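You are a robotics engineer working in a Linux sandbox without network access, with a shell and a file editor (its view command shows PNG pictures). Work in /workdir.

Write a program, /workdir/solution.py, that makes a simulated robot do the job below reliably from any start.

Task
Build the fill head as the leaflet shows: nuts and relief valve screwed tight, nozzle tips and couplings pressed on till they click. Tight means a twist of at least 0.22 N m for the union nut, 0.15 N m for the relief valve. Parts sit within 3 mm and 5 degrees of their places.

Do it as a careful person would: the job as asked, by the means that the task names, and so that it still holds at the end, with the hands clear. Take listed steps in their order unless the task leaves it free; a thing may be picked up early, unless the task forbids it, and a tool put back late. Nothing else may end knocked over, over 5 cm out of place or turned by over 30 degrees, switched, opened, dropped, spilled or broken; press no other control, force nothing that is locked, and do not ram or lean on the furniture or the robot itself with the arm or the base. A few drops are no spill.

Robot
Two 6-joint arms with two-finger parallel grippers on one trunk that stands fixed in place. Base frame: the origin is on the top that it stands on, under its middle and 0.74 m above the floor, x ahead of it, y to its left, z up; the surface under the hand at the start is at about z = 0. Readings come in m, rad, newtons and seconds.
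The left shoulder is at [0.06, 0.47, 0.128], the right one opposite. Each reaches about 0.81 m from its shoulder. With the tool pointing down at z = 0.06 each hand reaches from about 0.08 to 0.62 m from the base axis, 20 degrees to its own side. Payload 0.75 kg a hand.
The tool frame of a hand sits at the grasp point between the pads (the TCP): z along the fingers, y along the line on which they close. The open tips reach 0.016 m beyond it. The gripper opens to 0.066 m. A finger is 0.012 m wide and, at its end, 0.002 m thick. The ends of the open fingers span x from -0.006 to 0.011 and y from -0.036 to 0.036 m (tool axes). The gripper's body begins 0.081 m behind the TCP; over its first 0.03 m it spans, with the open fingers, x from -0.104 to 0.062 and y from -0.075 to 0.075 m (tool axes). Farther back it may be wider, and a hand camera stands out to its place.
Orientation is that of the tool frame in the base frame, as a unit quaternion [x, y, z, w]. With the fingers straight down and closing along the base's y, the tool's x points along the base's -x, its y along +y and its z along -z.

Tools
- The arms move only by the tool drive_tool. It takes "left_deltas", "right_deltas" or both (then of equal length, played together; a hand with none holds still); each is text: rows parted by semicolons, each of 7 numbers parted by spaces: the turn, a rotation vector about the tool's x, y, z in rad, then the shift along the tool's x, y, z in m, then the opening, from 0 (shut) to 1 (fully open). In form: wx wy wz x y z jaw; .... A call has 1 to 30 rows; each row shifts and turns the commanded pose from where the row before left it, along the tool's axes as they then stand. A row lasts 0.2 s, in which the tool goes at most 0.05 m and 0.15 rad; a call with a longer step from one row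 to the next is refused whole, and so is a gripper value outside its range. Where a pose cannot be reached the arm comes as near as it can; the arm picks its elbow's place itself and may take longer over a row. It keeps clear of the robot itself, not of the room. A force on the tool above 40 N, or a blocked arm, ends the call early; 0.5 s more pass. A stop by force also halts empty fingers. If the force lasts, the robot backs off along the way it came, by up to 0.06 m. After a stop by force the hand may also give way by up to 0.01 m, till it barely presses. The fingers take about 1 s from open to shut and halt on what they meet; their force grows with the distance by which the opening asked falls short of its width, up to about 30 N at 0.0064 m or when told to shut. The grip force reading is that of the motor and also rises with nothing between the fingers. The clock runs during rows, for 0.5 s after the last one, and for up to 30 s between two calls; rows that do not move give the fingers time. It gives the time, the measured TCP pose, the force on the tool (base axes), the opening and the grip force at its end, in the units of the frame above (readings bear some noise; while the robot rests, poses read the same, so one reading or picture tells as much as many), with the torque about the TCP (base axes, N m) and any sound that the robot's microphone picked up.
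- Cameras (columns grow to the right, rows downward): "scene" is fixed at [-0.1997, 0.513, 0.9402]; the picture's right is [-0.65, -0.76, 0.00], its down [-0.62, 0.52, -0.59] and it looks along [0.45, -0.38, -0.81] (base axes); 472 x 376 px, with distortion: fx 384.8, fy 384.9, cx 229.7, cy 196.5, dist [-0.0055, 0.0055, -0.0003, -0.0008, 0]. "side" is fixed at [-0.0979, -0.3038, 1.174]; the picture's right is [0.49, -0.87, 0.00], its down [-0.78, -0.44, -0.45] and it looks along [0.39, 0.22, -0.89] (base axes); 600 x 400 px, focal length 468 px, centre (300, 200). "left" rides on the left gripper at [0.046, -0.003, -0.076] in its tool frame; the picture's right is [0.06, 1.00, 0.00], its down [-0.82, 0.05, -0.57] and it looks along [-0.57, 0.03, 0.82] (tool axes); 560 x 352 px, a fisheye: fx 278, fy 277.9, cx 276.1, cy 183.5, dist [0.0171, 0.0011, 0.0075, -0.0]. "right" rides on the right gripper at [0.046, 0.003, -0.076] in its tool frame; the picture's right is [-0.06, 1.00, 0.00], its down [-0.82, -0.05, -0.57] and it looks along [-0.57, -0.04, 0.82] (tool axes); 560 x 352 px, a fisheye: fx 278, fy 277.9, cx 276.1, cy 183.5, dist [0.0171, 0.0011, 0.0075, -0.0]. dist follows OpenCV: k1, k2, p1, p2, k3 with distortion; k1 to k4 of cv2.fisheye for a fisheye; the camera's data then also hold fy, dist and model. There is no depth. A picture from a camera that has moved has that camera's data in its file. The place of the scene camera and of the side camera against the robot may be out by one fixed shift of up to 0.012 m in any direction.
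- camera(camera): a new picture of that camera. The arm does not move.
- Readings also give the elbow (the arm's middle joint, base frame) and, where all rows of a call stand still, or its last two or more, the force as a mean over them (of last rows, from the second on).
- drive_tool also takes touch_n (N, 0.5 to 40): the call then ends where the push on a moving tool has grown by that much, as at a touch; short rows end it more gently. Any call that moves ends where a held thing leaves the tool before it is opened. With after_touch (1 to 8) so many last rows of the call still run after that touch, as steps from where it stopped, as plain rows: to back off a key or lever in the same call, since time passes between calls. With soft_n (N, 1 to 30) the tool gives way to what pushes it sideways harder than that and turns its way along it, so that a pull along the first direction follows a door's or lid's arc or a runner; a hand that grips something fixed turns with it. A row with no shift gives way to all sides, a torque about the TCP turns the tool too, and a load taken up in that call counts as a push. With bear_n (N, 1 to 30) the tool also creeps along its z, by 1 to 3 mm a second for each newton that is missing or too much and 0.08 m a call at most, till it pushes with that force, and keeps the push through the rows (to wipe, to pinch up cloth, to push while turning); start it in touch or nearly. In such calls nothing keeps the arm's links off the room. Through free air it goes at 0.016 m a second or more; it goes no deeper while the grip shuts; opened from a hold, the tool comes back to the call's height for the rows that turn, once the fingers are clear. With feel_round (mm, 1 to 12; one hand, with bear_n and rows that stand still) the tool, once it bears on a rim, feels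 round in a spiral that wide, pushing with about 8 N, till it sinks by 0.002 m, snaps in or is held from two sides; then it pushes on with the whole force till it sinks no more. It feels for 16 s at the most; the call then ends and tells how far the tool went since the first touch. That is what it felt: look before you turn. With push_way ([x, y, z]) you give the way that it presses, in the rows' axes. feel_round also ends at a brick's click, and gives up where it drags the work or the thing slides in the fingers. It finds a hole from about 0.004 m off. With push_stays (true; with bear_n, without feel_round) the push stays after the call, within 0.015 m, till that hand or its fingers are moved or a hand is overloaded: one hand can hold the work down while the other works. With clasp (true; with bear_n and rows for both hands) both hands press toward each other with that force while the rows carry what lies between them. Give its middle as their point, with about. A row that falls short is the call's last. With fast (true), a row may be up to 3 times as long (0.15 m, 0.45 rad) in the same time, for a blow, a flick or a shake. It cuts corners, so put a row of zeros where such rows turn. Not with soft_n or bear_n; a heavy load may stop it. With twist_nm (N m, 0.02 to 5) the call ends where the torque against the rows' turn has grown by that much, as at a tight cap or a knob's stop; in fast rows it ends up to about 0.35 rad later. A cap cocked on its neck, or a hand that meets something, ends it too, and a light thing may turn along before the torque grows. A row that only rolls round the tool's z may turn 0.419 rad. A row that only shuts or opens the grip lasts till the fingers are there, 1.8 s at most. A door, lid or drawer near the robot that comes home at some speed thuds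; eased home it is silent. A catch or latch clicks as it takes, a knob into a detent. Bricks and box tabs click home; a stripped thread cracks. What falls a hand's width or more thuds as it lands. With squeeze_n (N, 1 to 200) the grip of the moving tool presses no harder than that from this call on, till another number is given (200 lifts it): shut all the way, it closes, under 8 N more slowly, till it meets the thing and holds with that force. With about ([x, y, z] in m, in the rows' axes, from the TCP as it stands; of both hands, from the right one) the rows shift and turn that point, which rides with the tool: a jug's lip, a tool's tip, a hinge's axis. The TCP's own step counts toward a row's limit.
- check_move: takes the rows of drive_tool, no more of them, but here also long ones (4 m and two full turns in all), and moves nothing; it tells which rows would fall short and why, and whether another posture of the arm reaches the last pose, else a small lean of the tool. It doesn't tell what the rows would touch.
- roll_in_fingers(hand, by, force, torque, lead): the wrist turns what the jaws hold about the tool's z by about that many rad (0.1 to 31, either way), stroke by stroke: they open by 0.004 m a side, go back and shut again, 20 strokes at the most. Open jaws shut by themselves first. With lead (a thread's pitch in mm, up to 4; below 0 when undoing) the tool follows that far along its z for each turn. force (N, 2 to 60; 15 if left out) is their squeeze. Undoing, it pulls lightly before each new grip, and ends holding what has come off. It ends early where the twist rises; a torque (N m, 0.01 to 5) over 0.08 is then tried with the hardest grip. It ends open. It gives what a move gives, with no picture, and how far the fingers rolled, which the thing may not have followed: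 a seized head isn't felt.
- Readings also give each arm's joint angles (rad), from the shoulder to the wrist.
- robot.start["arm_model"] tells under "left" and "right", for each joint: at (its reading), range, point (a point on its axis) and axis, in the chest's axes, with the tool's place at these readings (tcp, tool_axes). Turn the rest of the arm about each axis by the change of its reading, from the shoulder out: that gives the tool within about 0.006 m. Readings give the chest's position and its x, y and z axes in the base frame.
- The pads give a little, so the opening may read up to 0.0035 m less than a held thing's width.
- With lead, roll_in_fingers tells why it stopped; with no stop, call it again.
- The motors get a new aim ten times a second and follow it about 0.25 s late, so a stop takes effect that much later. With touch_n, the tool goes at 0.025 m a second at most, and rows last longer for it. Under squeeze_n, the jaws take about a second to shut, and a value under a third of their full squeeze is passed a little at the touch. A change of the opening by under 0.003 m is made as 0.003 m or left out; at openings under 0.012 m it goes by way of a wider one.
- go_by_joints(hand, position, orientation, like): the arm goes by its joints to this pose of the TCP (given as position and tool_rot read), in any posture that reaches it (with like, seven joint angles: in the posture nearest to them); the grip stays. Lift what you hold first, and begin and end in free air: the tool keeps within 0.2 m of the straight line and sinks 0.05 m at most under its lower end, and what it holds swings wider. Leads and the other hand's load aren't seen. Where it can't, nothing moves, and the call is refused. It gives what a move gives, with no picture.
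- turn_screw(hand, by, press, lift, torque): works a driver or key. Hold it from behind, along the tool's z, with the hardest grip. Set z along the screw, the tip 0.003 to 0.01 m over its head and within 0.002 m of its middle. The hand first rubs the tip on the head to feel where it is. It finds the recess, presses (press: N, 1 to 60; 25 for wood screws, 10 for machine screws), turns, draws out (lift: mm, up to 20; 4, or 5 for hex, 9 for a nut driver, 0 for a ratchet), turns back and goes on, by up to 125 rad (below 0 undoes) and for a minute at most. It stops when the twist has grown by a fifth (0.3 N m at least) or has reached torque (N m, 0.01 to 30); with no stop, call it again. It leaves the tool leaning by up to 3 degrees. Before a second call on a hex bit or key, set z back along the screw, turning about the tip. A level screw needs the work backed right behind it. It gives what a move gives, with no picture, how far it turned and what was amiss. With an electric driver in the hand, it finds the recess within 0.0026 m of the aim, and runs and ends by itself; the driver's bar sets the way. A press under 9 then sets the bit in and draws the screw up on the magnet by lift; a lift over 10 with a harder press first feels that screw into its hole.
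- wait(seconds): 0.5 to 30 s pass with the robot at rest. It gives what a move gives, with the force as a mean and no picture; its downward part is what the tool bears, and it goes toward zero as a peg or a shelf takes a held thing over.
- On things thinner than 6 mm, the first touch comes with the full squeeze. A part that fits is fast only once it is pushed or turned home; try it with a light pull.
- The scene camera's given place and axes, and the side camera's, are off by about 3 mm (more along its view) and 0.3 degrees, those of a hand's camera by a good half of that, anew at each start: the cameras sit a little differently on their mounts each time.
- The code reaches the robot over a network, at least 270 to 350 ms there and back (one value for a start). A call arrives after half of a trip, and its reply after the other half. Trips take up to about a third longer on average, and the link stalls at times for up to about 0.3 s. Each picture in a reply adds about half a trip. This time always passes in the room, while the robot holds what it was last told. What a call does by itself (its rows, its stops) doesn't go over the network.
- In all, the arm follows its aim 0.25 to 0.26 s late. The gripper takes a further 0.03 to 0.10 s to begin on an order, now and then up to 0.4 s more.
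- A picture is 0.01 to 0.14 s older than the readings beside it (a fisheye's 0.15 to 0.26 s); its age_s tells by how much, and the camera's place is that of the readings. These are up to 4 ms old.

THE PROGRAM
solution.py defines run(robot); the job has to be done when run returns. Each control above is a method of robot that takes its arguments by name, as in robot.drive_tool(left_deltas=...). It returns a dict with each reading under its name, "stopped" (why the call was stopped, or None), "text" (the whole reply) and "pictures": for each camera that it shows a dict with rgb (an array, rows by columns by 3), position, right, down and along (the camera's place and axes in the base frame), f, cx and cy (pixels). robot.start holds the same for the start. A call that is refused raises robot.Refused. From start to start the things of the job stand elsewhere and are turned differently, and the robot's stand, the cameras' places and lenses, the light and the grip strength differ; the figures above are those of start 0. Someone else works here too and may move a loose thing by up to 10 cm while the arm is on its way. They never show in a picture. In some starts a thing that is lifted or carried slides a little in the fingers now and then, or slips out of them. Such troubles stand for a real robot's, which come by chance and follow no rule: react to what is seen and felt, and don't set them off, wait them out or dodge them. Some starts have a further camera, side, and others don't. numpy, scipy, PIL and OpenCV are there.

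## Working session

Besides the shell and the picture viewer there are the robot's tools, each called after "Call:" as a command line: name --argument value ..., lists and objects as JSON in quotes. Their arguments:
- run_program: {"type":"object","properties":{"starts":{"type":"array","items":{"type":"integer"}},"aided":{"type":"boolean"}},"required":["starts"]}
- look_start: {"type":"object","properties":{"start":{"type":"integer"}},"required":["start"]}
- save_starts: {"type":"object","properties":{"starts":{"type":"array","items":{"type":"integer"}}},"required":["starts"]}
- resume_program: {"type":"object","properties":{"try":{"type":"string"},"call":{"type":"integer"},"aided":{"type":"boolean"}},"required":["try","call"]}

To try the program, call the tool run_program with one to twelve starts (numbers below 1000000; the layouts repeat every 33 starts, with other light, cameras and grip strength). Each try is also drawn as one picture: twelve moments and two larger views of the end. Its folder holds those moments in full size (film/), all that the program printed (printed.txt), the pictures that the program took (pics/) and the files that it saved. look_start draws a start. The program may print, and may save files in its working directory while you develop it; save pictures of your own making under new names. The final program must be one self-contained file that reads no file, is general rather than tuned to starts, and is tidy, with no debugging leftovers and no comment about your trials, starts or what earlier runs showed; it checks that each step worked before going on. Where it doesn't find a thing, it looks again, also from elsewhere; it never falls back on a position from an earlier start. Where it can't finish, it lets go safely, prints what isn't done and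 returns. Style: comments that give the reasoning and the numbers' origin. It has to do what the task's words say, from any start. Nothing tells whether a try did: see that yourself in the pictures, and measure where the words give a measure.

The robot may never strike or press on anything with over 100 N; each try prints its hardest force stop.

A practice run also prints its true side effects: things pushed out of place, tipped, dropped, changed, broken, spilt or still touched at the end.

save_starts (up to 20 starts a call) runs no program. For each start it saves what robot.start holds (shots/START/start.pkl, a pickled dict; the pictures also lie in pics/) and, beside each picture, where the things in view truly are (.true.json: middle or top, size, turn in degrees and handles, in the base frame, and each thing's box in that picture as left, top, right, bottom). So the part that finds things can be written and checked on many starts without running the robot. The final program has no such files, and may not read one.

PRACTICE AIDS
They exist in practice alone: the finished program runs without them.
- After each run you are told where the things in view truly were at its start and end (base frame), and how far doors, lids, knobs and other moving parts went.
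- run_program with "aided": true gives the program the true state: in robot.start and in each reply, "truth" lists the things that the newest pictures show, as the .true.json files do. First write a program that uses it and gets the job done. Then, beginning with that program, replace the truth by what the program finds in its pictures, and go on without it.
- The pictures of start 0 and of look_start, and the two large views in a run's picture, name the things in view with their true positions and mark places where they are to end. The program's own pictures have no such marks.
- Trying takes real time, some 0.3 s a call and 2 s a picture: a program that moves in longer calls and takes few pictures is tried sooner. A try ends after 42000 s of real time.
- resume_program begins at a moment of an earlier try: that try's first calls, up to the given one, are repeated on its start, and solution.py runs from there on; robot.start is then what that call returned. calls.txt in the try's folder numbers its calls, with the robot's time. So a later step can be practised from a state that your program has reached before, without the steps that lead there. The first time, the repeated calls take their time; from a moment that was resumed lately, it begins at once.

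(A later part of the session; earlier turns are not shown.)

```bash
cd /workdir && cat src/00*.py src/10*.py src/20*.py src/25*.py
```

```text
from functools import lru_cache
from itertools import product

import cv2
import numpy as np
from scipy.ndimage import binary_dilation, binary_erosion, binary_fill_holes
from scipy.spatial import ConvexHull
from scipy.spatial.transform import Rotation

X, Y, Z = np.eye(3)
MM = 0.001


# --------------------------------------------------------------------------
# Poses: 4 x 4 matrices. A twist is a turn (rad) followed by a shift (m).
# --------------------------------------------------------------------------

def rot_y(a):
    c, s = np.cos(a), np.sin(a)
    return np.array([[c, 0, s], [0, 1, 0], [-s, 0, c]])


def rot_z(a):
    c, s = np.cos(a), np.sin(a)
    return np.array([[c, -s, 0], [s, c, 0], [0, 0, 1]])


def frame(turn=None, at=(0, 0, 0)):
    T = np.eye(4)
    if turn is not None:
        T[:3, :3] = turn
    T[:3, 3] = at
    return T


def invert(T):
    return frame(T[:3, :3].T, -T[:3, :3].T @ T[:3, 3])


def apply(T, points):
    return np.asarray(points) @ T[:3, :3].T + T[:3, 3]


def shifted(T, by):
    return frame(at=by) @ T


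def from_twist(x):
    return frame(cv2.Rodrigues(np.array(x[:3], float))[0], x[3:])


def to_twist(T):
    return np.r_[Rotation.from_matrix(T[:3, :3]).as_rotvec(), T[:3, 3]]


def carry_over(T):
    """The matrix that takes a small twist in T's own axes to one in its parent's."""
    R, (x, y, z) = T[:3, :3], T[:3, 3]
    skew = np.array([[0, -z, y], [z, 0, -x], [-y, x, 0]])
    return np.block([[R, np.zeros((3, 3))], [skew @ R, R]])


def norm(v):
    return np.linalg.norm(v, axis=-1)


def unit(v):
    return v / (norm(v)[..., None] + 1e-12)


def angle_between(a, b):
    return np.arccos(np.clip(unit(a) @ unit(b), -1, 1))


def heading(v):
    return np.arctan2(v[1], v[0])


def wrap(a):
    return (a + np.pi) % (2 * np.pi) - np.pi


def along(axis, at):
    """A pose at this point with its z along this axis."""
    axis = unit(np.asarray(axis, float))
    return frame(rot_z(heading(axis)) @ rot_y(np.arccos(np.clip(axis[2], -1, 1))), at)


def spread(*sigmas):
    return np.diag(np.square(sigmas))


# --------------------------------------------------------------------------
# Shapes. All sizes are measured from hand camera pictures, in mm.
# --------------------------------------------------------------------------

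# An edge shows best in one mix of red, green and blue, higher on its inner side.
# Steel takes the look of what it mirrors, so there any change of colour counts.
BRIGHT, DARK, NOT_GREEN = np.array([1.0, 0, 0]), np.array([-0.2, -0.6, -0.2]), np.array([0.8, -1.2, 0.4])
WARM, BLUE, ANY = np.array([0.8, 0, -0.8]), np.array([-0.6, -0.3, 0.9]), np.zeros(3)


def edge(points, tangents, outward, colour):
    """Edge samples as rows: point, tangent, a direction to the outer side, colour mix."""
    return np.hstack(np.broadcast_arrays(points, tangents, outward, colour))


def line_edge(a, b, outward, colour, step=4 * MM):
    a, b = np.asarray(a, float), np.asarray(b, float)
    count = max(2, int(norm(b - a) / step))
    s = (np.arange(count)[:, None] + 0.5) / count
    return edge(a + s * (b - a), unit(b - a), np.asarray(outward, float), colour)


def circle_edge(centre, radius, colour, count=20):
    a = np.arange(count) * 2 * np.pi / count
    radial = np.c_[np.cos(a), np.sin(a), 0 * a]
    return edge(centre + radius * radial, np.cross(Z, radial), radial, colour)


def moved_edges(T, edges):
    R = T[:3, :3].T
    return np.c_[apply(T, edges[:, :3]), edges[:, 3:6] @ R, edges[:, 6:9] @ R, edges[:, 9:]]


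class Turned:
    """A solid of revolution about z, from its profile of (radius, height) pairs."""

    def __init__(self, profile, colour=ANY):
        self.profile = np.array(profile, float) * MM
        self.colour = colour
        self.radius = self.profile[:, 0].max()
        self.length = self.profile[-1, 1]
        pairs = np.c_[self.profile[:-1], self.profile[1:]]
        self.cones = pairs[pairs[:, 3] > pairs[:, 1]]
        self.pieces = [np.vstack([circle_edge(z * Z, r, ANY)[:, :3] for r, z in cone.reshape(2, 2)]) for cone in self.cones]
        rings = [a + s * (b - a) for a, b in zip(self.profile, self.profile[1:])
                 for s in np.linspace(0, 1, 2 + int(norm(b - a) / (8 * MM)))]
        self.skin = np.vstack([circle_edge(z * Z, r, ANY, 8 + int(r / (2 * MM)))[:, :3]
                               for r, z in np.unique(np.round(rings, 5), axis=0)])

    def blocks(self, eye, points, grow=0.0):
        """Which of the lines of sight from the eye to the points pass through the solid."""
        d = (points - eye)[:, None]
        r0, z0, r1, z1 = self.cones.T
        dz = np.where(abs(d[..., 2]) < 1e-9, 1e-9, d[..., 2])
        ends = np.array([z0 - grow - eye[2], z1 + grow - eye[2]])[:, None] / dz
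        first, last = np.maximum(ends.min(0), 0), np.minimum(ends.max(0), 1)
        slope = (r1 - r0) / (z1 - z0 + 2 * grow)
        r_eye = r0 + grow + slope * (eye[2] - z0 + grow)
        a = (d[..., :2] ** 2).sum(-1) - (slope * dz) ** 2
        b = d[..., :2] @ eye[:2] - r_eye * slope * dz
        c = eye[:2] @ eye[:2] - r_eye ** 2
        t = np.array([first, last, np.clip(-b / np.maximum(a, 1e-12), first, last)])
        return ((first < last) & ((a * t * t + 2 * b * t + c).min(0) < 0)).any(1)

    def outline(self, eye, step=2 * MM):
        """The edge samples on the silhouette, as seen from the eye."""
        found = [circle_edge(z * Z, r, self.colour, max(10, int(2 * np.pi * r / step))) for r, z in self.profile]
        for r0, z0, r1, z1 in self.cones:
            cosine = (r0 + (r1 - r0) / (z1 - z0) * (eye[2] - z0)) / (norm(eye[:2]) + 1e-9)
            for side in (-1, 1) if abs(cosine) < 1 else ():
                radial = rot_z(heading(eye) + side * np.arccos(cosine)) @ X
                found.append(line_edge(r0 * radial + z0 * Z, r1 * radial + z1 * Z, radial, self.colour, step))
        found = np.vstack(found)
        sight = found[:, :3] - eye
        normal = unit(np.cross(sight, found[:, 3:6]))
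        hit = [self.blocks(eye, eye + 2 * (sight + side * 0.15 * MM * normal)) for side in (1, -1)]
        found[:, 6:9] = np.where(hit[0][:, None], -normal, normal)
        return found[hit[0] != hit[1]]

    def distance(self, points):
        """How far the points lie outside the solid; below zero inside."""
        r0, z0, r1, z1 = self.cones.T
        z = points[:, 2:]
        out = norm(points[:, :2])[:, None] - (r0 + (r1 - r0) * np.clip((z - z0) / (z1 - z0), 0, 1))
        up = np.maximum(z0 - z, z - z1)
        return (np.hypot(np.maximum(out, 0), np.maximum(up, 0)) + np.minimum(np.maximum(out, up), 0)).min(1)


class Box:
    def __init__(self, low, high):
        self.low, self.high = np.array(low) * MM, np.array(high) * MM
        self.corners = np.array(list(product(*zip(self.low, self.high))))
        self.pieces = [self.corners]
        grid = np.array(list(product(*(np.linspace(a, b, 2 + int((b - a) / (12 * MM)))
                                       for a, b in zip(self.low, self.high)))))
        self.skin = grid[self.distance(grid) > -0.1 * MM]

    def blocks(self, eye, points, grow=0.0):
        d = points - eye
        ends = (np.array([self.low - grow, self.high + grow]) - eye)[:, None] / np.where(abs(d) < 1e-9, 1e-9, d)
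        return np.maximum(ends.min(0).max(1), 0) < np.minimum(ends.max(0).min(1), 1)

    def distance(self, points):
        out = np.maximum(self.low - points, points - self.high)
        return norm(np.maximum(out, 0)) + np.minimum(out.max(1), 0)




class Hull:
    """The convex body round some corners."""

    def __init__(self, corners):
        hull = ConvexHull(corners)
        self.corners = corners[hull.vertices]
        self.planes = np.unique(np.round(hull.equations, 5), axis=0)
        self.low, self.high = corners.min(0), corners.max(0)

    def blocks(self, eye, points, grow=0.0):
        rate, outside = (points - eye) @ self.planes[:, :3].T, self.planes[:, :3] @ eye + self.planes[:, 3] - grow
        crossing = -outside / np.where(abs(rate) < 1e-9, 1e-9, rate)
        return np.where(rate < 0, crossing, 0).max(1, initial=0) < np.where(rate >= 0, crossing, 1).min(1, initial=1)

    def gap(self, points, far):
        """The least distance of the points from the body, if that is less than far."""
        points = points[((points > self.low - far) & (points < self.high + far)).all(1)]
        if not len(points):
            return far
        beyond_box = np.maximum(self.low - points, points - self.high).max(1)
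        return min(far, np.maximum((points @ self.planes[:, :3].T + self.planes[:, 3]).max(1), beyond_box).min())
# --------------------------------------------------------------------------
# The things of the job. A part's z runs along its axis, from the end that
# goes on first. The manifold's origin is on the table, under its middle.
# --------------------------------------------------------------------------

PLATE_TOP = 43 * MM
PLATE = Box((-50, -150, 15), (50, 150, 43))
BRACKETS = Box((-50, -178, 0), (50, 178, 15))
PORT_PLACES = [np.array([22, y, 43]) * MM for y in (105, 35, -35, -105)]
BEER_PLACE, STUD_PLACE, GAS_PLACE = (np.array([-29, y, 43]) * MM for y in (70, 0, -70))
PORT = Turned([(12, 0), (12, 14)])
STUD = Turned([(10, 0), (10, 4), (5, 4), (5, 15.5)], WARM)
COLLAR = Turned([(11.3, 0), (11.3, 5)], DARK)
POST = Turned([(11.3, 0), (11.3, 5), (6.5, 5), (6.5, 20.5)])
RACK = Box((-96, -32.5, 0), (96, 32.5, 20.5))
# The leaflet leans back by about 30 degrees on a flat foot; its origin is the middle of its lower edge.
LEAFLET, LEAFLET_FOOT, LEAFLET_LEAN = Box((0, -220, 0), (4, 220, 310)), Box((0, -220, 0), (190, 220, 4)), 0.49
RACK_PLACES = [np.array([x, 0, 10]) * MM for x in (-67.5, -22.5, 22.5, 67.5)]


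class Kind(Turned):
    """A sort of part. rests are the angles of its axis from upright at which it can lie."""

    def __init__(self, name, profile, colour, hue, rests):
        super().__init__(profile, colour)
        self.name, self.hue, self.rests = name, hue, np.radians(rests)

    def resting(self, rest, yaw, middle):
        """Its pose on the table, with the middle of its axis over this point."""
        turn = rot_z(yaw) @ rot_y(rest)
        radius, height = self.profile.T
        lowest = (height * np.cos(rest) - radius * np.sin(rest)).min()
        return frame(turn, np.r_[middle[:2] - turn[:2, 2] * self.length / 2, -lowest])

    def edges(self, eye):
        if self is not NUT:
            return self.outline(eye)
        # The knurl mirrors the table and can't be told from it; the end faces shine.
        z = self.length * (eye[2] > self.length / 2) * Z
        return np.vstack([circle_edge(z, 16.3 * MM, BRIGHT, 40), circle_edge(z, (6.25 if z[2] else 12) * MM, DARK)])


TUBE = Kind("fill tube", [(5, 0), (6, 1), (6, 10), (10.5, 10), (10.5, 12.5), (6, 12.5), (6, 100), (4.7, 100),
                          (4.7, 111), (3.5, 112)], ANY, "grey", [93])
NUT = Kind("union nut", [(17, 0), (17, 18)], ANY, "grey", [0, 180])
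BELL = Kind("can bell", [(16, 0), (16, 9), (26, 20), (26, 30)], BLUE, "blue", [0, 63.4, 180])
TIP = Kind("nozzle tip", [(9, 0), (9, 16.3), (4.2, 24)], WARM, "orange", [90, 0])
VALVE = Kind("relief valve", [(9, 0), (9, 14), (13, 14), (13, 26.5), (6, 26.5), (6, 35)], WARM, "brass", [90, 0])
COUPLING = Kind("coupling", [(12.4, 0), (12.4, 16.5), (10.5, 16.5), (10.5, 30), (6.5, 33), (3.2, 33), (3.2, 48.5)],
                ANY, "grey", [90, 0])
KINDS = TUBE, NUT, BELL, TIP, VALVE, COUPLING


def block_edges(box, eye):
    """The outline of a bright block on the dark table."""
    found = []
    for across, lengthwise in ((X, Y), (Y, X), (-X, Y), (-Y, X)):
        half, out = box.high @ lengthwise * lengthwise, abs(box.high @ across)
        # A side face that shows may look like the top or mirror the table, so either of its
        # edges may be the clear one; seen at a graze the two can't be told apart.
        graze = (eye @ across - out) / eye[2]
        heights = [box.high[2]] if graze < 0.01 else [] if graze < 0.12 else [box.high[2], box.low[2]]
        if box is PLATE and lengthwise is X:
            heights = [box.high[2]]     # black brackets cover the plate's ends
        for z in heights:
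            middle = out * across + z * Z
            found.append(line_edge(middle - half, middle + half, across, BRIGHT, 5 * MM))
    return np.vstack(found)


def manifold_edges(eye):
    """The plate's outline, the ports' dark holes and the black collar, in the manifold's axes."""
    found = [block_edges(PLATE, eye), moved_edges(frame(at=BEER_PLACE), COLLAR.outline(eye - BEER_PLACE, 3 * MM))]
    for place in PORT_PLACES:
        if unit(eye - place)[2] > 0.75:      # from lower down the hole's bright wall fills it
            found.append(circle_edge(place + 13 * MM * Z, 6.25 * MM, DARK, 16))
    return np.vstack(found)


class Body:
    """A shape at a pose in the room."""

    def __init__(self, shape, pose):
        self.shape, self.pose = shape, pose

    def blocks(self, eye, points, grow=0.0):
        back = invert(self.pose)
        return self.shape.blocks(apply(back, eye), apply(back, points), grow)

    def distance(self, points):
        return self.shape.distance(apply(invert(self.pose), points))

    def pieces(self):
        return [apply(self.pose, piece) for piece in self.shape.pieces]

    def skin(self):
        return apply(self.pose, self.shape.skin)


class Part(Body):
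    """state is loose, racked, held or fitted. shade is its brightness against the table's."""

    def __init__(self, kind, pose, state="loose", shade=1.0):
        super().__init__(kind, pose)
        self.state, self.shade = state, shade

    def middle(self):
        return apply(self.pose, self.shape.length / 2 * Z)


def unhidden(edges_from, pose, bodies, grow=1.5 * MM):
    """The edges of a model at this pose, less those behind or right beside these bodies."""
    def visible(eye):
        edges = edges_from(eye)
        eye, points = apply(pose, eye), apply(pose, edges[:, :3])
        points = points + unit(eye - points) * 3 * grow
        hidden = np.zeros(len(edges), bool)
        for body in bodies:
            hidden |= body.blocks(eye, points, grow)
        return edges[~hidden]
    return visiblecat: 'src/00*.py': No such file or directory
```

```bash
cd /workdir && cat src/30*.py src/35*.py
```

```text
# --------------------------------------------------------------------------
# Hand camera pictures, and fitting a model's edges to them.
# --------------------------------------------------------------------------

# Corners of the finger on the tool's +y side, y counted from the pad at the tip.
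FINGER = MM * np.array([[-1.5, 0, 15.7], [8.7, 0, 15.7], [-24.4, 6.2, -48.6], [17.7, 22.4, -30.3],
                        [-1.5, 2, 15.7], [8.7, 2, 15.7], [-19, 23, -30], [17.7, 4.5, -30.3],
                        [-27, 28, -49], [29, 28, -48], [29, 6.2, -48], [-19, 30, -73], [-19, 7, -73],
                        [20, 30, -73], [20, 7, -73]])
FULL_OPENING = 66.1 * MM


def finger_corners(width, side):
    return (FINGER + width / 2 * Y) * [1, side, 1]


def finger_edges(width):
    """The edges near the fingers' ends that the hand camera sees against the room."""
    found = []
    for side in (1, -1):
        far_tip, near_tip, inner, outer = finger_corners(width, side)[:4]
        found += [line_edge(far_tip, (far_tip + inner) / 2, -side * Y, DARK, 2 * MM),
                  line_edge(far_tip, near_tip, -side * Y, DARK, 1.5 * MM),
                  line_edge(near_tip, 0.3 * near_tip + 0.7 * outer, Z, DARK, 2.5 * MM)]
    return np.vstack(found)


def picture_pose(picture):
    u, _, v = np.linalg.svd(np.array([picture["right"], picture["down"], picture["along"]], float).T)
    return frame(u @ v, picture["position"])


def sample(image, uv):
    flat = uv.astype(np.float32).reshape(len(uv), -1, 2)
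    values = cv2.remap(image, flat, None, cv2.INTER_LINEAR, borderMode=cv2.BORDER_REPLICATE)
    return values.reshape(uv.shape[:-1] + image.shape[2:])


class View:
    """One fisheye picture. pose is the camera's in the room, mount its pose in the tool."""

    def __init__(self, picture, pose, mount, width, table_tint):
        self.rgb = picture["rgb"].astype(np.float32)
        self.focal = np.array([picture["f"], picture.get("fy", picture["f"])])
        self.centre = np.array([picture["cx"], picture["cy"]])
        self.bend = np.r_[np.asarray(picture["dist"])[::-1], 1.0]
        self.pose, self.mount, self.table_tint = pose, mount, table_tint
        rows, columns = self.rgb.shape[:2]
        # The lens leaves the corners black, and an edge needs some pixels on both sides.
        self.lit = np.zeros((rows, columns), np.uint8)
        self.lit[4:-4, 4:-4] = 1
        v, u = np.mgrid[:rows, :columns]
        self.lit[np.hypot(u - columns / 2, v - rows / 2) > 0.53 * columns] = 0
        self.free = self.lit.copy()
        for side in (1, -1):
            self.blank(self.cover([apply(pose @ invert(mount), finger_corners(width, side))]))

    def cover(self, pieces):
        """The pixels that these convex bodies, each given by corners in the room, cover."""
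        mask = np.zeros_like(self.lit)
        for corners in pieces:
            if len(corners) < 20:       # the lens bends long edges
                s = np.linspace(0, 0.5, 5)[:, None, None, None]
                corners = (corners[:, None] * s + corners * (1 - s)).reshape(-1, 3)
            cv2.fillConvexPoly(mask, cv2.convexHull(np.round(8 * self.pixels(corners)).astype(np.int32)), 1, shift=3)
        return mask

    def blank(self, mask, margin=2):
        self.free[cv2.dilate(mask, np.ones((2 * margin + 1,) * 2, np.uint8)) > 0] = 0

    def tint(self):
        """How much greener than red, and than blue, each pixel is, whatever its brightness."""
        level = np.log(cv2.GaussianBlur(self.rgb, (0, 0), 0.7) + 8)
        return level[..., 1:2] - level[..., ::2]

    def foreign(self):
        """0 where a pixel has the table's green, 1 where it is grey or of another colour."""
        return np.clip(((self.table_tint - self.tint()) / [0.2, 0.3]).max(-1), 0, 1)

    def project(self, points):
        r = np.hypot(points[..., 0], points[..., 1]) + 1e-12
        theta = np.minimum(np.arctan2(r, points[..., 2]), 1.7)
        return points[..., :2] * (theta * np.polyval(self.bend, theta ** 2) / r)[..., None] * self.focal + self.centre

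    def pixels(self, points):
        """Where points of the room show in the picture."""
        return self.project(apply(invert(self.pose), points))

    def rays(self, uv):
        """The directions in the room in which these pixels look."""
        xy = (np.asarray(uv, float) - self.centre) / self.focal
        theta = bent = norm(xy)
        for _ in range(5):
            theta = bent / np.polyval(self.bend, theta ** 2)
        rays = np.concatenate([unit(xy) * np.sin(theta)[..., None], np.cos(theta)[..., None]], -1)
        return rays @ self.pose[:3, :3].T

    def at_height(self, uv, z):
        rays = self.rays(uv)
        return self.pose[:3, 3] + rays * ((z - self.pose[2, 3]) / np.minimum(rays[..., 2:], -1e-3))

    def shows(self, uv, mask=None):
        mask = self.free if mask is None else mask
        u, v = np.moveaxis(np.clip(np.round(uv), 0, np.array(mask.shape[::-1]) - 1).astype(int), -1, 0)
        return mask[v, u] > 0


class Fit:
    """The pose of a model that best explains the picture, given a guess and its spread.

    guess is the model's pose in the camera, covariance that of a twist in the model's axes,
    and edges_from(eye) lists the edges to be seen from a point given in those axes.
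    """

    NOISE = 3.0      # grey levels a pixel: a weaker step may be the grain of the picture

    def __init__(self, view, guess, covariance, edges_from, mask=None):
        self.view, self.guess, self.edges_from, self.mask = view, guess, edges_from, mask
        self.prior = np.linalg.inv(covariance)
        self.twist, self.covariance, self.pose = np.zeros(6), covariance, guess
        self.matched, self.share, self.quality, self.merit = 0, 0.0, 0.0, -np.inf
        edges, uv, normals, slopes = self.in_view(guess)
        if len(edges) < 8:
            return
        doubt = np.sqrt(np.percentile(np.einsum("ni,ij,nj->n", slopes, covariance, slopes), 80))
        if doubt < 1.5:
            self.refine(np.zeros(6), (4, 3, 2))
            return
        for start in self.starts(edges, normals, covariance, doubt):
            self.refine(start, (np.clip(doubt, 4, 12), np.clip(doubt / 2, 3, 6), 3, 2, 2))

    def in_view(self, pose):
        """The visible edge samples, their pixels and normals, and how a twist moves them."""
        edges = self.edges_from(invert(pose)[:3, 3])
        uv = self.view.project(apply(pose, edges[:, :3]))
        seen = self.view.shows(uv, self.mask)
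        edges, uv = edges[seen], uv[seen]
        points = edges[:, :3]
        flow = (self.view.project(apply(pose, points[:, None] + 1e-5 * np.eye(3))) - uv[:, None]) / 1e-5
        normals = unit(np.einsum("ni,nij->nj", edges[:, 3:6], flow))[:, ::-1] * [1, -1]
        shift = np.einsum("nij,nj->ni", flow, normals)
        side = np.where((shift * edges[:, 6:9]).sum(1, keepdims=True) < 0, -1, 1)
        return edges, uv, normals * side, np.c_[np.cross(points, shift), shift] * side

    @staticmethod
    def strength(change, colour):
        """How strongly a change of colour (inner minus outer side) is of the wanted kind."""
        return np.where(colour.any(-1), (change * colour).sum(-1), np.maximum(norm(change) / 1.7, change @ NOT_GREEN))

    def starts(self, edges, normals, covariance, doubt, tries=1500):
        """The few best of many poses drawn from the spread, judged on a blurred picture."""
        blur = float(np.clip(doubt / 4, 1, 5))
        image = cv2.GaussianBlur(self.view.rgb, (0, 0), blur)
        every = slice(None, None, max(1, len(edges) // 70))
        edges, normals = edges[every], normals[every]
        twists = np.random.default_rng(0).normal(0, 1.2, (tries, 6)) @ np.linalg.cholesky(covariance).T
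        turns = Rotation.from_rotvec(twists[:, :3]).as_matrix()
        uv = self.view.project(apply(self.guess, edges[:, :3] @ turns.transpose(0, 2, 1) + twists[:, None, 3:]))
        step = self.strength(sample(image, uv - blur * normals) - sample(image, uv + blur * normals), edges[:, 9:])
        score = np.where(self.view.shows(uv, self.mask), np.tanh(step / 25), 0.2).sum(1)
        return [np.zeros(6)] + list(twists[np.argsort(-score)[:4]])

    def search(self, uv, normals, colour, reach):
        """The offset along each normal of the best edge within reach, and its strength."""
        s = np.arange(-round(reach) - 1, round(reach) + 1.1, 0.5)
        line = uv[:, None] + normals[:, None] * s[:, None]
        across = normals[:, None, ::-1] * [1, -1]
        values = sum(sample(self.view.rgb, line + k * across) for k in (-1, 0, 1)) / 3
        change = cv2.GaussianBlur(values[:, :-2] - values[:, 2:], (5, 1), 1.0)
        step, s, k = self.strength(change, colour[:, None]), s[1:-1], np.arange(len(uv))
        peak = (step[:, 1:-1] >= step[:, :-2]) & (step[:, 1:-1] > step[:, 2:])
        merit = np.sqrt(np.maximum(step[:, 1:-1], 0)) * peak * np.exp(-0.5 * (s[1:-1] / reach) ** 2)
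        i = merit.argmax(1) + 1
        before, top, after = step[k, i - 1], step[k, i], step[k, i + 1]
        fine = np.clip(0.5 * (before - after) / np.minimum(before - 2 * top + after, -1e-6), -1, 1)
        return s[i] + 0.5 * fine, top * peak[k, i - 1]

    def refine(self, twist, reaches):
        pose = self.guess @ from_twist(twist)
        for reach in reaches:
            edges, uv, normals, slopes = self.in_view(pose)
            if len(edges) < 8:
                return
            offset, step = self.search(uv, normals, edges[:, 9:], reach)
            # Samples scatter by 0.3 pixel, and neighbours share their errors.
            trust = np.clip(step / self.NOISE - 1, 0, 1) / (0.3 ** 2 * (1 + len(edges) / 25))
            move = np.zeros(6)
            for softness in np.geomspace(reach, max(0.9, reach / 4), 5):
                weight = trust / (1 + ((offset - slopes @ move) / softness) ** 2) ** 2
                information = slopes.T @ (slopes * weight[:, None]) + self.prior
                move = np.linalg.solve(information, slopes.T @ (weight * offset) - self.prior @ twist)
            pose = pose @ from_twist(move)
            twist = to_twist(invert(self.guess) @ pose)
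        miss = offset - slopes @ move
        quality = np.tanh(step / (3 * self.NOISE)) * np.exp(-0.5 * (miss / 0.7) ** 2)
        merit = (quality - 0.25).sum() - 0.5 * twist @ self.prior @ twist
        if merit > self.merit:
            good = (abs(miss) < 1) & (step > 1.5 * self.NOISE)
            self.merit, self.matched, self.share, self.quality = merit, good.sum(), good.mean(), quality.mean()
            self.twist, self.pose, self.covariance = twist, pose, np.linalg.inv(information)
            self.samples = np.c_[uv + normals * offset[:, None], good]

    def surprise(self):
        """How many standard deviations the pose found lies from the guess."""
        return np.sqrt(self.twist @ self.prior @ self.twist)


# --------------------------------------------------------------------------
# Finding things: the pictures are laid over each other in a plan of the table.
# --------------------------------------------------------------------------

class Plan:
    """The table from above, at the height of the parts' middles, averaged over the views."""

    STEP, HEIGHT = 2 * MM, 14 * MM

    def __init__(self, views, known, low=(-0.08, -0.74), high=(0.72, 0.64)):
        self.low = np.array(low)
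        x, y = np.meshgrid(*(np.arange(a, b, self.STEP) for a, b in zip(low, high)), indexing="ij")
        self.points = np.stack([x, y, 0 * x + self.HEIGHT], -1)
        total = np.zeros(x.shape + (5,))
        for view in views:
            hidden = view.cover([piece for body in known for piece in body.pieces()])
            uv = view.pixels(self.points)
            # Views from straight above have the least parallax.
            weight = unit(view.pose[:3, 3] - self.points)[..., 2] ** 6 * view.shows(uv, view.free > hidden)
            layers = np.dstack([view.rgb, view.foreign(), np.ones(hidden.shape)]).astype(np.float32)
            total += weight[..., None] * np.dstack([sample(layers[..., :4], uv), np.ones(x.shape)])
        self.seen = total[..., 4] > 0.03
        mean = total / (total[..., 4:] + 1e-6)
        self.rgb, foreign = mean[..., :3], mean[..., 3]
        # Glare pales the table; what is not table stands out from that.
        glare = cv2.medianBlur(np.uint8(255 * np.minimum(foreign, 0.6) * self.seen), 51) / 255
        self.taken = self.seen & (foreign > 0.55 + 0.4 * glare)

    def blobs(self):
        """The masks of the things that the plan shows."""
        mask = cv2.morphologyEx(np.uint8(self.taken), cv2.MORPH_OPEN, np.ones((2, 2)), anchor=(0, 0))
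        count, labels = cv2.connectedComponents(np.uint8(binary_fill_holes(self.taken & binary_dilation(mask))), None, 4)
        return [blob for k in range(1, count) if (blob := labels == k).sum() * self.STEP ** 2 > 130 * MM ** 2]

    def rectangle(self, blob):
        """The pose (x along its length) and the sides of the least rectangle round a blob."""
        corners = cv2.boxPoints(cv2.minAreaRect(np.float32(self.points[blob][:, :2])))
        short, long = sorted(corners[[1, 3]] - corners[0], key=norm)
        return frame(rot_z(heading(long)), np.r_[corners.mean(0), 0]), norm(long), norm(short)

    def hue(self, blob):
        """The name of a blob's colour, and its brightness against the table round it."""
        table = np.median(self.rgb[binary_dilation(blob, iterations=12) & self.seen & ~self.taken], 0)
        colour = np.median(self.rgb[binary_erosion(blob)], 0)
        red, _, blue = np.log((colour + 8) / (colour[1] + 8)) - np.log((table + 8) / (table[1] + 8)) - [0.23, 0, 0.13]
        name = "blue" if blue - red > 0.45 else "grey" if red - blue < 0.45 else "brass" if red < -0.55 * blue else "orange"
        return name, colour.sum() / table.sum()

    def apart(self, blob):
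        """Whether bare table is seen round most of a blob."""
        ring = binary_dilation(np.pad(blob, 4), iterations=4) & ~binary_dilation(np.pad(blob, 4))
        return np.pad(self.seen & ~self.taken, 4)[ring].mean() > 0.5

    def guesses(self, blob, kind):
        """The resting poses of this kind of part, with how well each one's outline matches the blob."""
        points = self.points[blob][:, :2]
        centre = points.mean(0)
        cells = tuple(np.clip(np.round((points - centre) / self.STEP).astype(int) + 40, 0, 80).T)
        for rest in kind.rests:
            for yaw in np.arange(0, 6.28, np.pi / 12) if np.sin(rest) > 0.1 else [0]:
                template, offset = silhouette(kind, rest, yaw)
                shared = template[cells].sum()
                yield shared / (template.sum() + len(points) - shared), kind.resting(rest, yaw, centre - offset)


@lru_cache(None)
def silhouette(kind, rest, yaw):
    """A part from above in the plan's cells, centred, and its centre's offset from the part's middle."""
    def draw(middle):
        fine = np.zeros((324, 324), np.float32)
        for piece in Body(kind, kind.resting(rest, yaw, middle)).pieces():
            cv2.fillConvexPoly(fine, cv2.convexHull(np.int32(np.round(piece[:, 1::-1] * 4 / Plan.STEP + 161.5))), 1)
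        return fine
    offset = (np.argwhere(draw(np.zeros(2))).mean(0) - 161.5) * Plan.STEP / 4
    return cv2.resize(draw(-offset), (81, 81), interpolation=cv2.INTER_AREA), offset


def resting_spread(pose, middle, shift, yaw, height=0.7 * MM, lean=0.01):
    """The spread of a thing's pose on the table, for twists in its own axes."""
    carry = carry_over(invert(pose) @ frame(at=middle))
    return carry @ spread(lean, lean, yaw, shift, shift, height) @ carry.T


def refine(body, middle, edges_from, views, others, shift, yaw):
    """Fit a body on the table in one view after the other. Gives the share of its edges found."""
    matched = samples = 0
    for view in views:
        near = [b for b in others if b is not body and b.distance(middle[None])[0] < 0.12]
        fit = Fit(view, invert(view.pose) @ body.pose, resting_spread(body.pose, middle, shift, yaw),
                  unhidden(edges_from, body.pose, near))
        if fit.matched >= 10:
            matched, samples = matched + fit.quality * fit.matched / fit.share, samples + fit.matched / fit.share
            if fit.share > 0.5:
                body.pose, shift, yaw = view.pose @ fit.pose, min(shift, 1.5 * MM), min(yaw, 0.06)
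    return matched / (samples + 5)


def best_views(views, point, count):
    """The views that show this point from nearest and most steeply, the best one last."""
    def worth(view):
        sight = view.pose[:3, 3] - point
        ring = circle_edge(point, 20 * MM, ANY, 8)[:, :3]
        return view.shows(view.pixels(ring)).mean() ** 3 * unit(sight)[2] ** 2 / norm(sight)
    return sorted(views, key=worth)[-count:]


def identify(plan, blob, kinds, views, others):
    """The part, in the resting pose, whose edges the views show most clearly at a blob; or None."""
    hue, shade = plan.hue(blob)
    guesses = sorted(((match, kind, pose) for kind in kinds if kind.hue == hue for match, pose in plan.guesses(blob, kind)),
                     key=lambda guess: -guess[0])
    best, tried = None, []
    for match, kind, pose in guesses:
        if match < max(0.4, guesses[0][0] - 0.15) or len(tried) == 5:
            break
        if any(kind is other.shape and pose[:3, 2] @ other.pose[:3, 2] > 0.92 for other in tried):
            continue
        part = Part(kind, pose, shade=shade)
        tried.append(part)
        part.clarity = refine(part, part.middle(), kind.edges, best_views(views, part.middle(), 2), others, 2.5 * MM, 0.15)
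        if part.clarity > (best.clarity if best else 0.3):
            best = part
    return best
```

```bash
cd /workdir && cat src/40*.py src/45*.py
```

```text
# --------------------------------------------------------------------------
# The arms. Joints: waist, shoulder, elbow, forearm roll, wrist pitch, tool roll.
# --------------------------------------------------------------------------

# Link lengths from robot.start["arm_model"].
UPPER_ARM, FOREARM, HAND = np.array([0.05955, 0, 0.3]), 0.3, 0.1997
# Inside the joints' ranges, and away from the stretched elbow and the straight wrist.
LOWEST = np.array([-2.9, -1.6, 0.42, -2.8, 0.3, -2.85])
HIGHEST = np.array([2.9, 1.17, 2.95, 2.8, 2.12, 2.85])
POINTING_DOWN = np.diag([-1.0, 1, -1])


class Trouble(Exception):
    """A step has not worked out; the text says how."""


def tool_turn(azimuth, tilt):
    """Fingers down, then raised by tilt towards the azimuth; the fisheye is then underneath."""
    return rot_z(azimuth) @ rot_y(-tilt) @ POINTING_DOWN


class Arm:
    """One arm: where its tool truly is, and how to get it to a pose in spite of friction.

    The readings differ from the truth by degrees. A Kalman filter, fed by pictures of the
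    manifold, learns the reasons: joint offsets, sag under gravity, play in the forearm, the
    base's place and the camera's mount. A last part holds only near the latest picture.
    """

    OFFSETS, SAG, PLAY, BASE, MOUNT, LOCAL = (slice(0, 6), slice(6, 10), 10, slice(11, 14),
                                              slice(14, 20), slice(20, 26))
    LOCAL_SPREAD = spread(1e-3, 1.5e-3, 2e-3, 5e-3, 4e-3, 3e-3)

    def __init__(self, robot, side):
        self.robot, self.side = robot, side
        self.sign = 1 if side == "left" else -1
        self.shoulder = np.add(robot.start["arm_model"][side]["point"][1], robot.start["chest position"])
        self.read(robot.start)
        self.given_mount = invert(self.forward(self.q)) @ picture_pose(robot.start["pictures"][side])
        self.state = np.zeros(26)
        self.covariance = spread(0.02, 0.02, 0.025, 0.05, 0.05, 0.05, 1.5e-3, 3e-3, 0.01, 0.01, 0.01,
                                 0.008, 0.008, 0.005, *[0.003] * 3, *[0.002] * 3, *[0] * 6)
        self.covariance[self.LOCAL, self.LOCAL] = self.LOCAL_SPREAD
        self.last_look = self.q
        self.command, self.aim, self.direction, self.jaw = self.q, self.q, np.zeros(6), 1.0
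        self.held, self.table_tint = None, None

    # ---- kinematics

    def links(self, q):
        """The frames of upper arm, forearm, forearm's end and tool."""
        upper = frame(rot_z(q[0]) @ rot_y(q[1]), self.shoulder)
        fore = upper @ frame(rot_y(q[2]), UPPER_ARM)
        wrist = fore @ frame(rot_z(q[3]), FOREARM * Z)
        pitch = rot_y(q[4])
        return upper, fore, wrist, wrist @ frame(pitch @ rot_z(q[5]), HAND * pitch[:, 2])

    def forward(self, q):
        return self.links(q)[3]

    def inverse(self, T):
        """The joints for a pose, with the wrist pitched down; None if it is out of reach."""
        wrist = T[:3, 3] - HAND * T[:3, 2] - self.shoulder
        upper, slant = norm(UPPER_ARM), np.arctan2(UPPER_ARM[0], UPPER_ARM[2])
        cosine = (wrist @ wrist - upper ** 2 - FOREARM ** 2) / (2 * upper * FOREARM)
        if abs(cosine) > 1:
            return None
        bend, waist = np.arccos(cosine), heading(wrist)
        lean = np.arctan2(norm(wrist[:2]), wrist[2]) - np.arctan2(FOREARM * np.sin(bend), upper + FOREARM * cosine)
        M = (rot_z(waist) @ rot_y(lean + bend)).T @ T[:3, :3]
        return np.array([waist, lean - slant, bend + slant, np.arctan2(M[1, 2], M[0, 2]),
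                         np.arccos(np.clip(M[2, 2], -1, 1)), np.arctan2(M[2, 1], -M[2, 0])])

    def gravity(self, q):
        """The torque of the arm's own weight on each joint; the masses (kg) are estimates."""
        upper, fore, wrist, tool = self.links(q)
        hand = 0.8 * (apply(tool, [-0.01, 0, -0.1]) - wrist[:3, 3])
        from_elbow = hand + 0.8 * FOREARM * fore[:3, 2] + 0.73 * 0.187 * fore[:3, 2]
        from_shoulder = from_elbow + upper[:3, :3] @ (1.53 * UPPER_ARM + 0.79 * 0.207 * Z)
        moments = np.array([from_shoulder, from_elbow, hand, hand])
        axes = np.array([upper[:3, 1], upper[:3, 1], fore[:3, 2], wrist[:3, 1]])
        return np.r_[0, 9.81 * (moments[:, 0] * axes[:, 1] - moments[:, 1] * axes[:, 0]), 0]

    # ---- the true pose

    def nearness(self, q):
        return np.exp(-norm(q - self.last_look) / 0.8)

    def error(self, q, state, torque):
        """True joints minus read ones."""
        error = state[self.OFFSETS] + state[self.LOCAL] * self.nearness(q) + np.r_[0, state[self.SAG], 0] * torque
        error[3] += state[self.PLAY] * np.tanh(torque[3] / 0.05)
        return error

    def tool(self, q=None):
        q = self.q if q is None else q
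        return shifted(self.forward(q + self.error(q, self.state, self.gravity(q))), self.state[self.BASE])

    def mount(self):
        return self.given_mount @ from_twist(self.state[self.MOUNT])

    def joints_for(self, T, exact=True):
        """The readings at which the tool truly has this pose; None outside the safe ranges."""
        true = self.inverse(shifted(T, -self.state[self.BASE]))
        if true is None:
            return None
        q = true - self.state[self.OFFSETS]
        for _ in range(2 if exact else 0):
            q = true - self.error(q, self.state, self.gravity(q))
        return q if (q > LOWEST).all() and (q < HIGHEST).all() else None

    def look(self):
        """A new picture, with the camera's pose as far as it is known."""
        picture = self.robot.camera(camera=self.side)["pictures"][self.side]
        q = self.inverse(picture_pose(picture) @ invert(self.given_mount))
        if q is not None and abs(q - self.q).max() < 0.05:
            self.q = q
        kept = self.nearness(self.q)
        self.state[self.LOCAL] *= kept
        self.covariance[self.LOCAL] *= kept
        self.covariance[:, self.LOCAL] *= kept
        self.covariance[self.LOCAL, self.LOCAL] += (1 - 0.95 * kept ** 2) * self.LOCAL_SPREAD
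        self.last_look = self.q
        return View(picture, self.tool() @ self.mount(), self.mount(), self.width, self.table_tint)

    def sensitivity(self, model):
        """How the state moves a model at this pose in the picture, as a twist in its axes."""
        torque = self.gravity(self.q)

        def camera(state):
            tool = shifted(self.forward(self.q + self.error(self.q, state, torque)), state[self.BASE])
            return tool @ self.given_mount @ from_twist(state[self.MOUNT])

        back = invert(model) @ camera(self.state)
        return np.array([to_twist(back @ invert(camera(self.state + 1e-5 * e)) @ model) / 1e-5
                         for e in np.eye(len(self.state))]).T

    def learn(self, sensitivity, fit):
        """Take in a fit whose guess and spread came from the state by this sensitivity."""
        gain = self.covariance @ sensitivity.T @ fit.prior
        self.state = self.state + gain @ fit.twist
        self.covariance = self.covariance - gain @ (np.linalg.inv(fit.prior) - fit.covariance) @ gain.T

    def learn_mount(self, view):
        """The open fingers show where the camera sits on the hand."""
        sensitivity = np.zeros((6, len(self.state)))
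        sensitivity[:, self.MOUNT] = -carry_over(view.mount)
        covariance = sensitivity @ self.covariance @ sensitivity.T + spread(*[1e-3] * 3, *[0.15 * MM] * 3)
        edges = finger_edges(self.width)
        fit = Fit(view, invert(view.mount), covariance, lambda eye: edges, view.lit)
        if fit.share < 0.7:
            return False
        self.learn(sensitivity, fit)
        view.mount, view.pose = self.mount(), self.tool() @ self.mount()
        return True

    # ---- moving

    def read(self, reply):
        self.reply = reply
        turn = Rotation.from_quat(reply[self.side + "_tool_rot"]).as_matrix()
        q = self.inverse(frame(turn, reply[self.side + "_position"]))
        self.q = self.joint_readings(reply) if q is None else q
        self.width = reply[self.side + "_gripper_width"]
        self.grip_force = reply[self.side + "_grip_force"]
        self.force = np.array(reply.get(self.side + "_mean force", reply[self.side + "_force"]))

    def joint_signs(self):
        """The left arm counts its waist and its two rolls the other way round."""
        return np.array([-self.sign, 1, 1, -self.sign, 1, -self.sign])

    def joint_readings(self, reply):
        return np.delete(reply[self.side + "_joint angles"], 2) * self.joint_signs()

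    def lag(self, q, direction):
        """Command minus reading for joints that arrive in this direction (from measured steps)."""
        torque = self.gravity(q)
        sag = np.array([0, 3, 7.5, 0, 1, 0]) + np.array([0, 2.8, 0, 8, 5, 0]) * torque
        friction = np.array([2.2, 9.5, 7.5, 2.5, 3.3, 2.8]) + np.array([0, 1.35, 0, 0, 0, 0]) * abs(torque)
        return (direction * friction - sag) * 1e-3

    def synchronise(self):
        """Make the robot's commanded pose a known one: rows only tell changes."""
        command = self.q + self.lag(self.q, np.zeros(6))
        T = self.forward(command)
        self.read(self.robot.go_by_joints(
            hand=self.side, position=T[:3, 3].tolist(), orientation=Rotation.from_matrix(T[:3, :3]).as_quat().tolist(),
            like=np.insert(command * self.joint_signs(), 2, 0).tolist()))
        self.command, self.aim, self.direction = command, self.q, np.zeros(6)

    def send(self, commands, step=45 * MM, pause=1, **options):
        """Drive the commanded joints through these values, a row going one step at the most."""
        poses, last = [self.forward(self.command)], self.command
        for command in commands:
            count = 1
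            while True:
                part = [self.forward(last + (command - last) * (k + 1) / count) for k in range(count)]
                rows = np.array([to_twist(invert(a) @ b) for a, b in zip(poses[-1:] + part, part)])
                excess = max(norm(rows[:, :3]).max() / 0.14, norm(rows[:, 3:]).max() / step,
                             abs(command - last).max() / count / 0.2)
                if excess <= 1:
                    break
                count = max(count + 1, int(count * excess))
            poses, last = poses + part, command
        rows = [to_twist(invert(a) @ b) for a, b in zip(poses, poses[1:])] + [np.zeros(6)] * pause
        for first in range(0, len(rows), 30):
            text = ";".join(" ".join(f"{v:.7f}" for v in (*row, self.jaw)) for row in rows[first:first + 30])
            self.read(self.robot.drive_tool(**{self.side + "_deltas": text}, **options))
            if self.reply["stopped"]:
                self.after_stop()
                return False
        self.command = last
        return True

    def after_stop(self):
        if "now the measured one" in self.reply["stopped"]:
            self.command, self.aim, self.direction = self.q, self.q, np.zeros(6)
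        else:
            reply = self.reply
            self.synchronise()
            self.reply = reply

    def follow(self, path, **options):
        """Bring the readings through these joint values. False if the robot stopped the move."""
        commands, last = [], self.q
        for q in path:
            self.direction = np.where(abs(q - last) > 1.2e-3, np.sign(q - last), self.direction)
            commands.append(q + self.lag(q, self.direction))
            last = q
        self.aim = last
        return self.send(commands, **options)

    def miss(self, T, point):
        """How far a point that rides with the tool is from where this pose would have it."""
        return apply(T, point) - apply(self.tool(), point)

    def home_in(self, T, point=(0, 0, 0), within=0.6 * MM, tries=4):
        """Correct what friction has left over; height counts for less, as contact settles it."""
        for _ in range(tries):
            q = self.joints_for(T)
            if q is None or norm(self.miss(T, point) * [1, 1, 0.3]) < within:
                return
            gap = q - self.q
            direction = np.where(abs(gap) > 0.8e-3, np.sign(gap), 0)
            # A joint that goes on in its direction already pulls against its friction.
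            command = np.where(direction == -self.direction, q + self.lag(q, direction),
                               self.command + gap * abs(direction))
            self.aim, self.direction = q, np.where(direction == 0, self.direction, direction)
            self.send([command])

    def set_jaw(self, width, **options):
        self.jaw = float(np.clip(width / FULL_OPENING, 0, 1))
        self.send([], pause=2, **options)


# --------------------------------------------------------------------------
# Free space.
# --------------------------------------------------------------------------

# Behind the fingers, in tool axes: their rail, the fisheye on its bracket, a second
# camera's housing, and motor with wrist. Last the forearm, in its own axes.
HAND_BODY = [Hull(Box(*ends).corners) for ends in (
    ((-20, -77, -104), (30, 77, -79)), ((-40, -50, -125), (30, 50, -85)), ((30, -12, -110), (62, 12, -72)),
    ((-124, -24, -140), (-30, 24, -92)), ((-36, -42, -230), (42, 42, -100)))]
FOREARM_BODY = Hull(Box((-32, -40, -300), (32, 40, 30)).corners)
POLE = Turned([(60, 0), (60, 45), (40, 45), (40, 600)])
ARM_BASE = Turned([(108, 0), (108, 22), (75, 22), (75, 190)])
# The other arm, roughly: upper arm, forearm and hand, each in its own axes.
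LIMBS = Box((-40, -50, 0), (90, 50, 340)), Box((-40, -50, 0), (40, 50, 300)), Box((-125, -80, -230), (65, 80, 20))


@lru_cache(None)
def hand_hulls(width_mm):
    return [Hull(finger_corners(width_mm * MM, side)) for side in (1, -1)] + HAND_BODY


class Space:
    """Tells how near an arm comes to a set of bodies and to the table."""

    FAR = 30 * MM

    def __init__(self, bodies, floor=0.0):
        self.points, self.floor = np.vstack([body.skin() for body in bodies]), floor

    def hand_gap(self, tool, width, load=None):
        """load is a hull that rides with the tool. The fingertips may come close to the table."""
        hulls = hand_hulls(round(width / MM)) + ([load] if load else [])
        points = apply(invert(tool), self.points[norm(self.points - apply(tool, -0.08 * Z)) < 0.2])
        heights = [(hull.corners @ tool[2, :3]).min() + tool[2, 3] - self.floor for hull in hulls]
        return min(min(heights[:2]) + 5 * MM, *heights[2:], *(hull.gap(points, self.FAR) for hull in hulls))

    def gap(self, arm, q, width, load=None):
        _, _, wrist, tool = (shifted(T, arm.state[arm.BASE]) for T in arm.links(q + arm.state[arm.OFFSETS]))
        points = self.points[norm(self.points - apply(wrist, -0.13 * Z)) < 0.2]
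        return min(self.hand_gap(tool, width, load), FOREARM_BODY.gap(apply(invert(wrist), points), self.FAR))

    def passes(self, arm, path, width, load, margin):
        """Whether the joint path keeps the margin; near its ends, only as much as they have."""
        first, last = (self.gap(arm, q, width, load) - 2 * MM for q in (path[0], path[-1]))
        for a, b in zip(path, path[1:]):
            count = 1 + int(sweep(b - a) / 0.03)
            for q in np.linspace(a, b, count, endpoint=False)[::-1]:
                needed = min(margin, first + 0.1 * sweep(q - path[0]), last + 0.1 * sweep(q - path[-1]))
                if self.gap(arm, q, width, load) < needed:
                    return False
        return True

    def route(self, arm, goal, width, load=None, margin=20 * MM):
        """Joint values that lead to the goal: straight if that is free, else over the top."""
        start, rng = arm.q, np.random.default_rng(0)
        if self.passes(arm, [start, goal], width, load, margin):
            return [goal]
        lifts = [(0.05, 0), (0.1, 0), (0.1, 0.08), (0.18, 0.03), (0.26, 0.05), (0.26, 0.18)]
        for attempt in range(120):
            up, back = lifts[attempt % len(lifts)]
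            vias = [raised(arm, start, up, back), raised(arm, goal, up, back)]
            if attempt >= len(lifts):
                detour = np.mean(vias, 0) + rng.normal(0, 1, 6) * [0.3, 0.25, 0.25, 0.3, 0.3, 0.6]
                vias = [vias[0]] * rng.integers(2) + [np.clip(detour, LOWEST, HIGHEST)] + [vias[1]] * rng.integers(2)
            if self.passes(arm, [start, *vias, goal], width, load, margin * (1 - attempt / 200)):
                return [*vias, goal]
        raise Trouble("no free way for the " + arm.side + " arm")


def sweep(change):
    """About how far any point of the hand goes for this change of the joints."""
    return norm(change * [0.55, 0.55, 0.4, 0.17, 0.22, 0.13])


def raised(arm, q, up, back):
    """The posture with the wrist higher and drawn back, and the tool turned as little as may be."""
    T = arm.forward(q)
    wrist = T[:3, 3] - HAND * T[:3, 2] - arm.shoulder
    height = min(wrist[2] + up, max(wrist[2], 0.46))
    out = np.clip(norm(wrist[:2]) - back, min(norm(wrist[:2]), 0.25), np.sqrt(0.59 ** 2 - height ** 2))
    lifted = arm.inverse(shifted(T, np.r_[unit(wrist[:2]) * out, height] - wrist))
    return q if lifted is None else np.clip(lifted, LOWEST, HIGHEST)
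```

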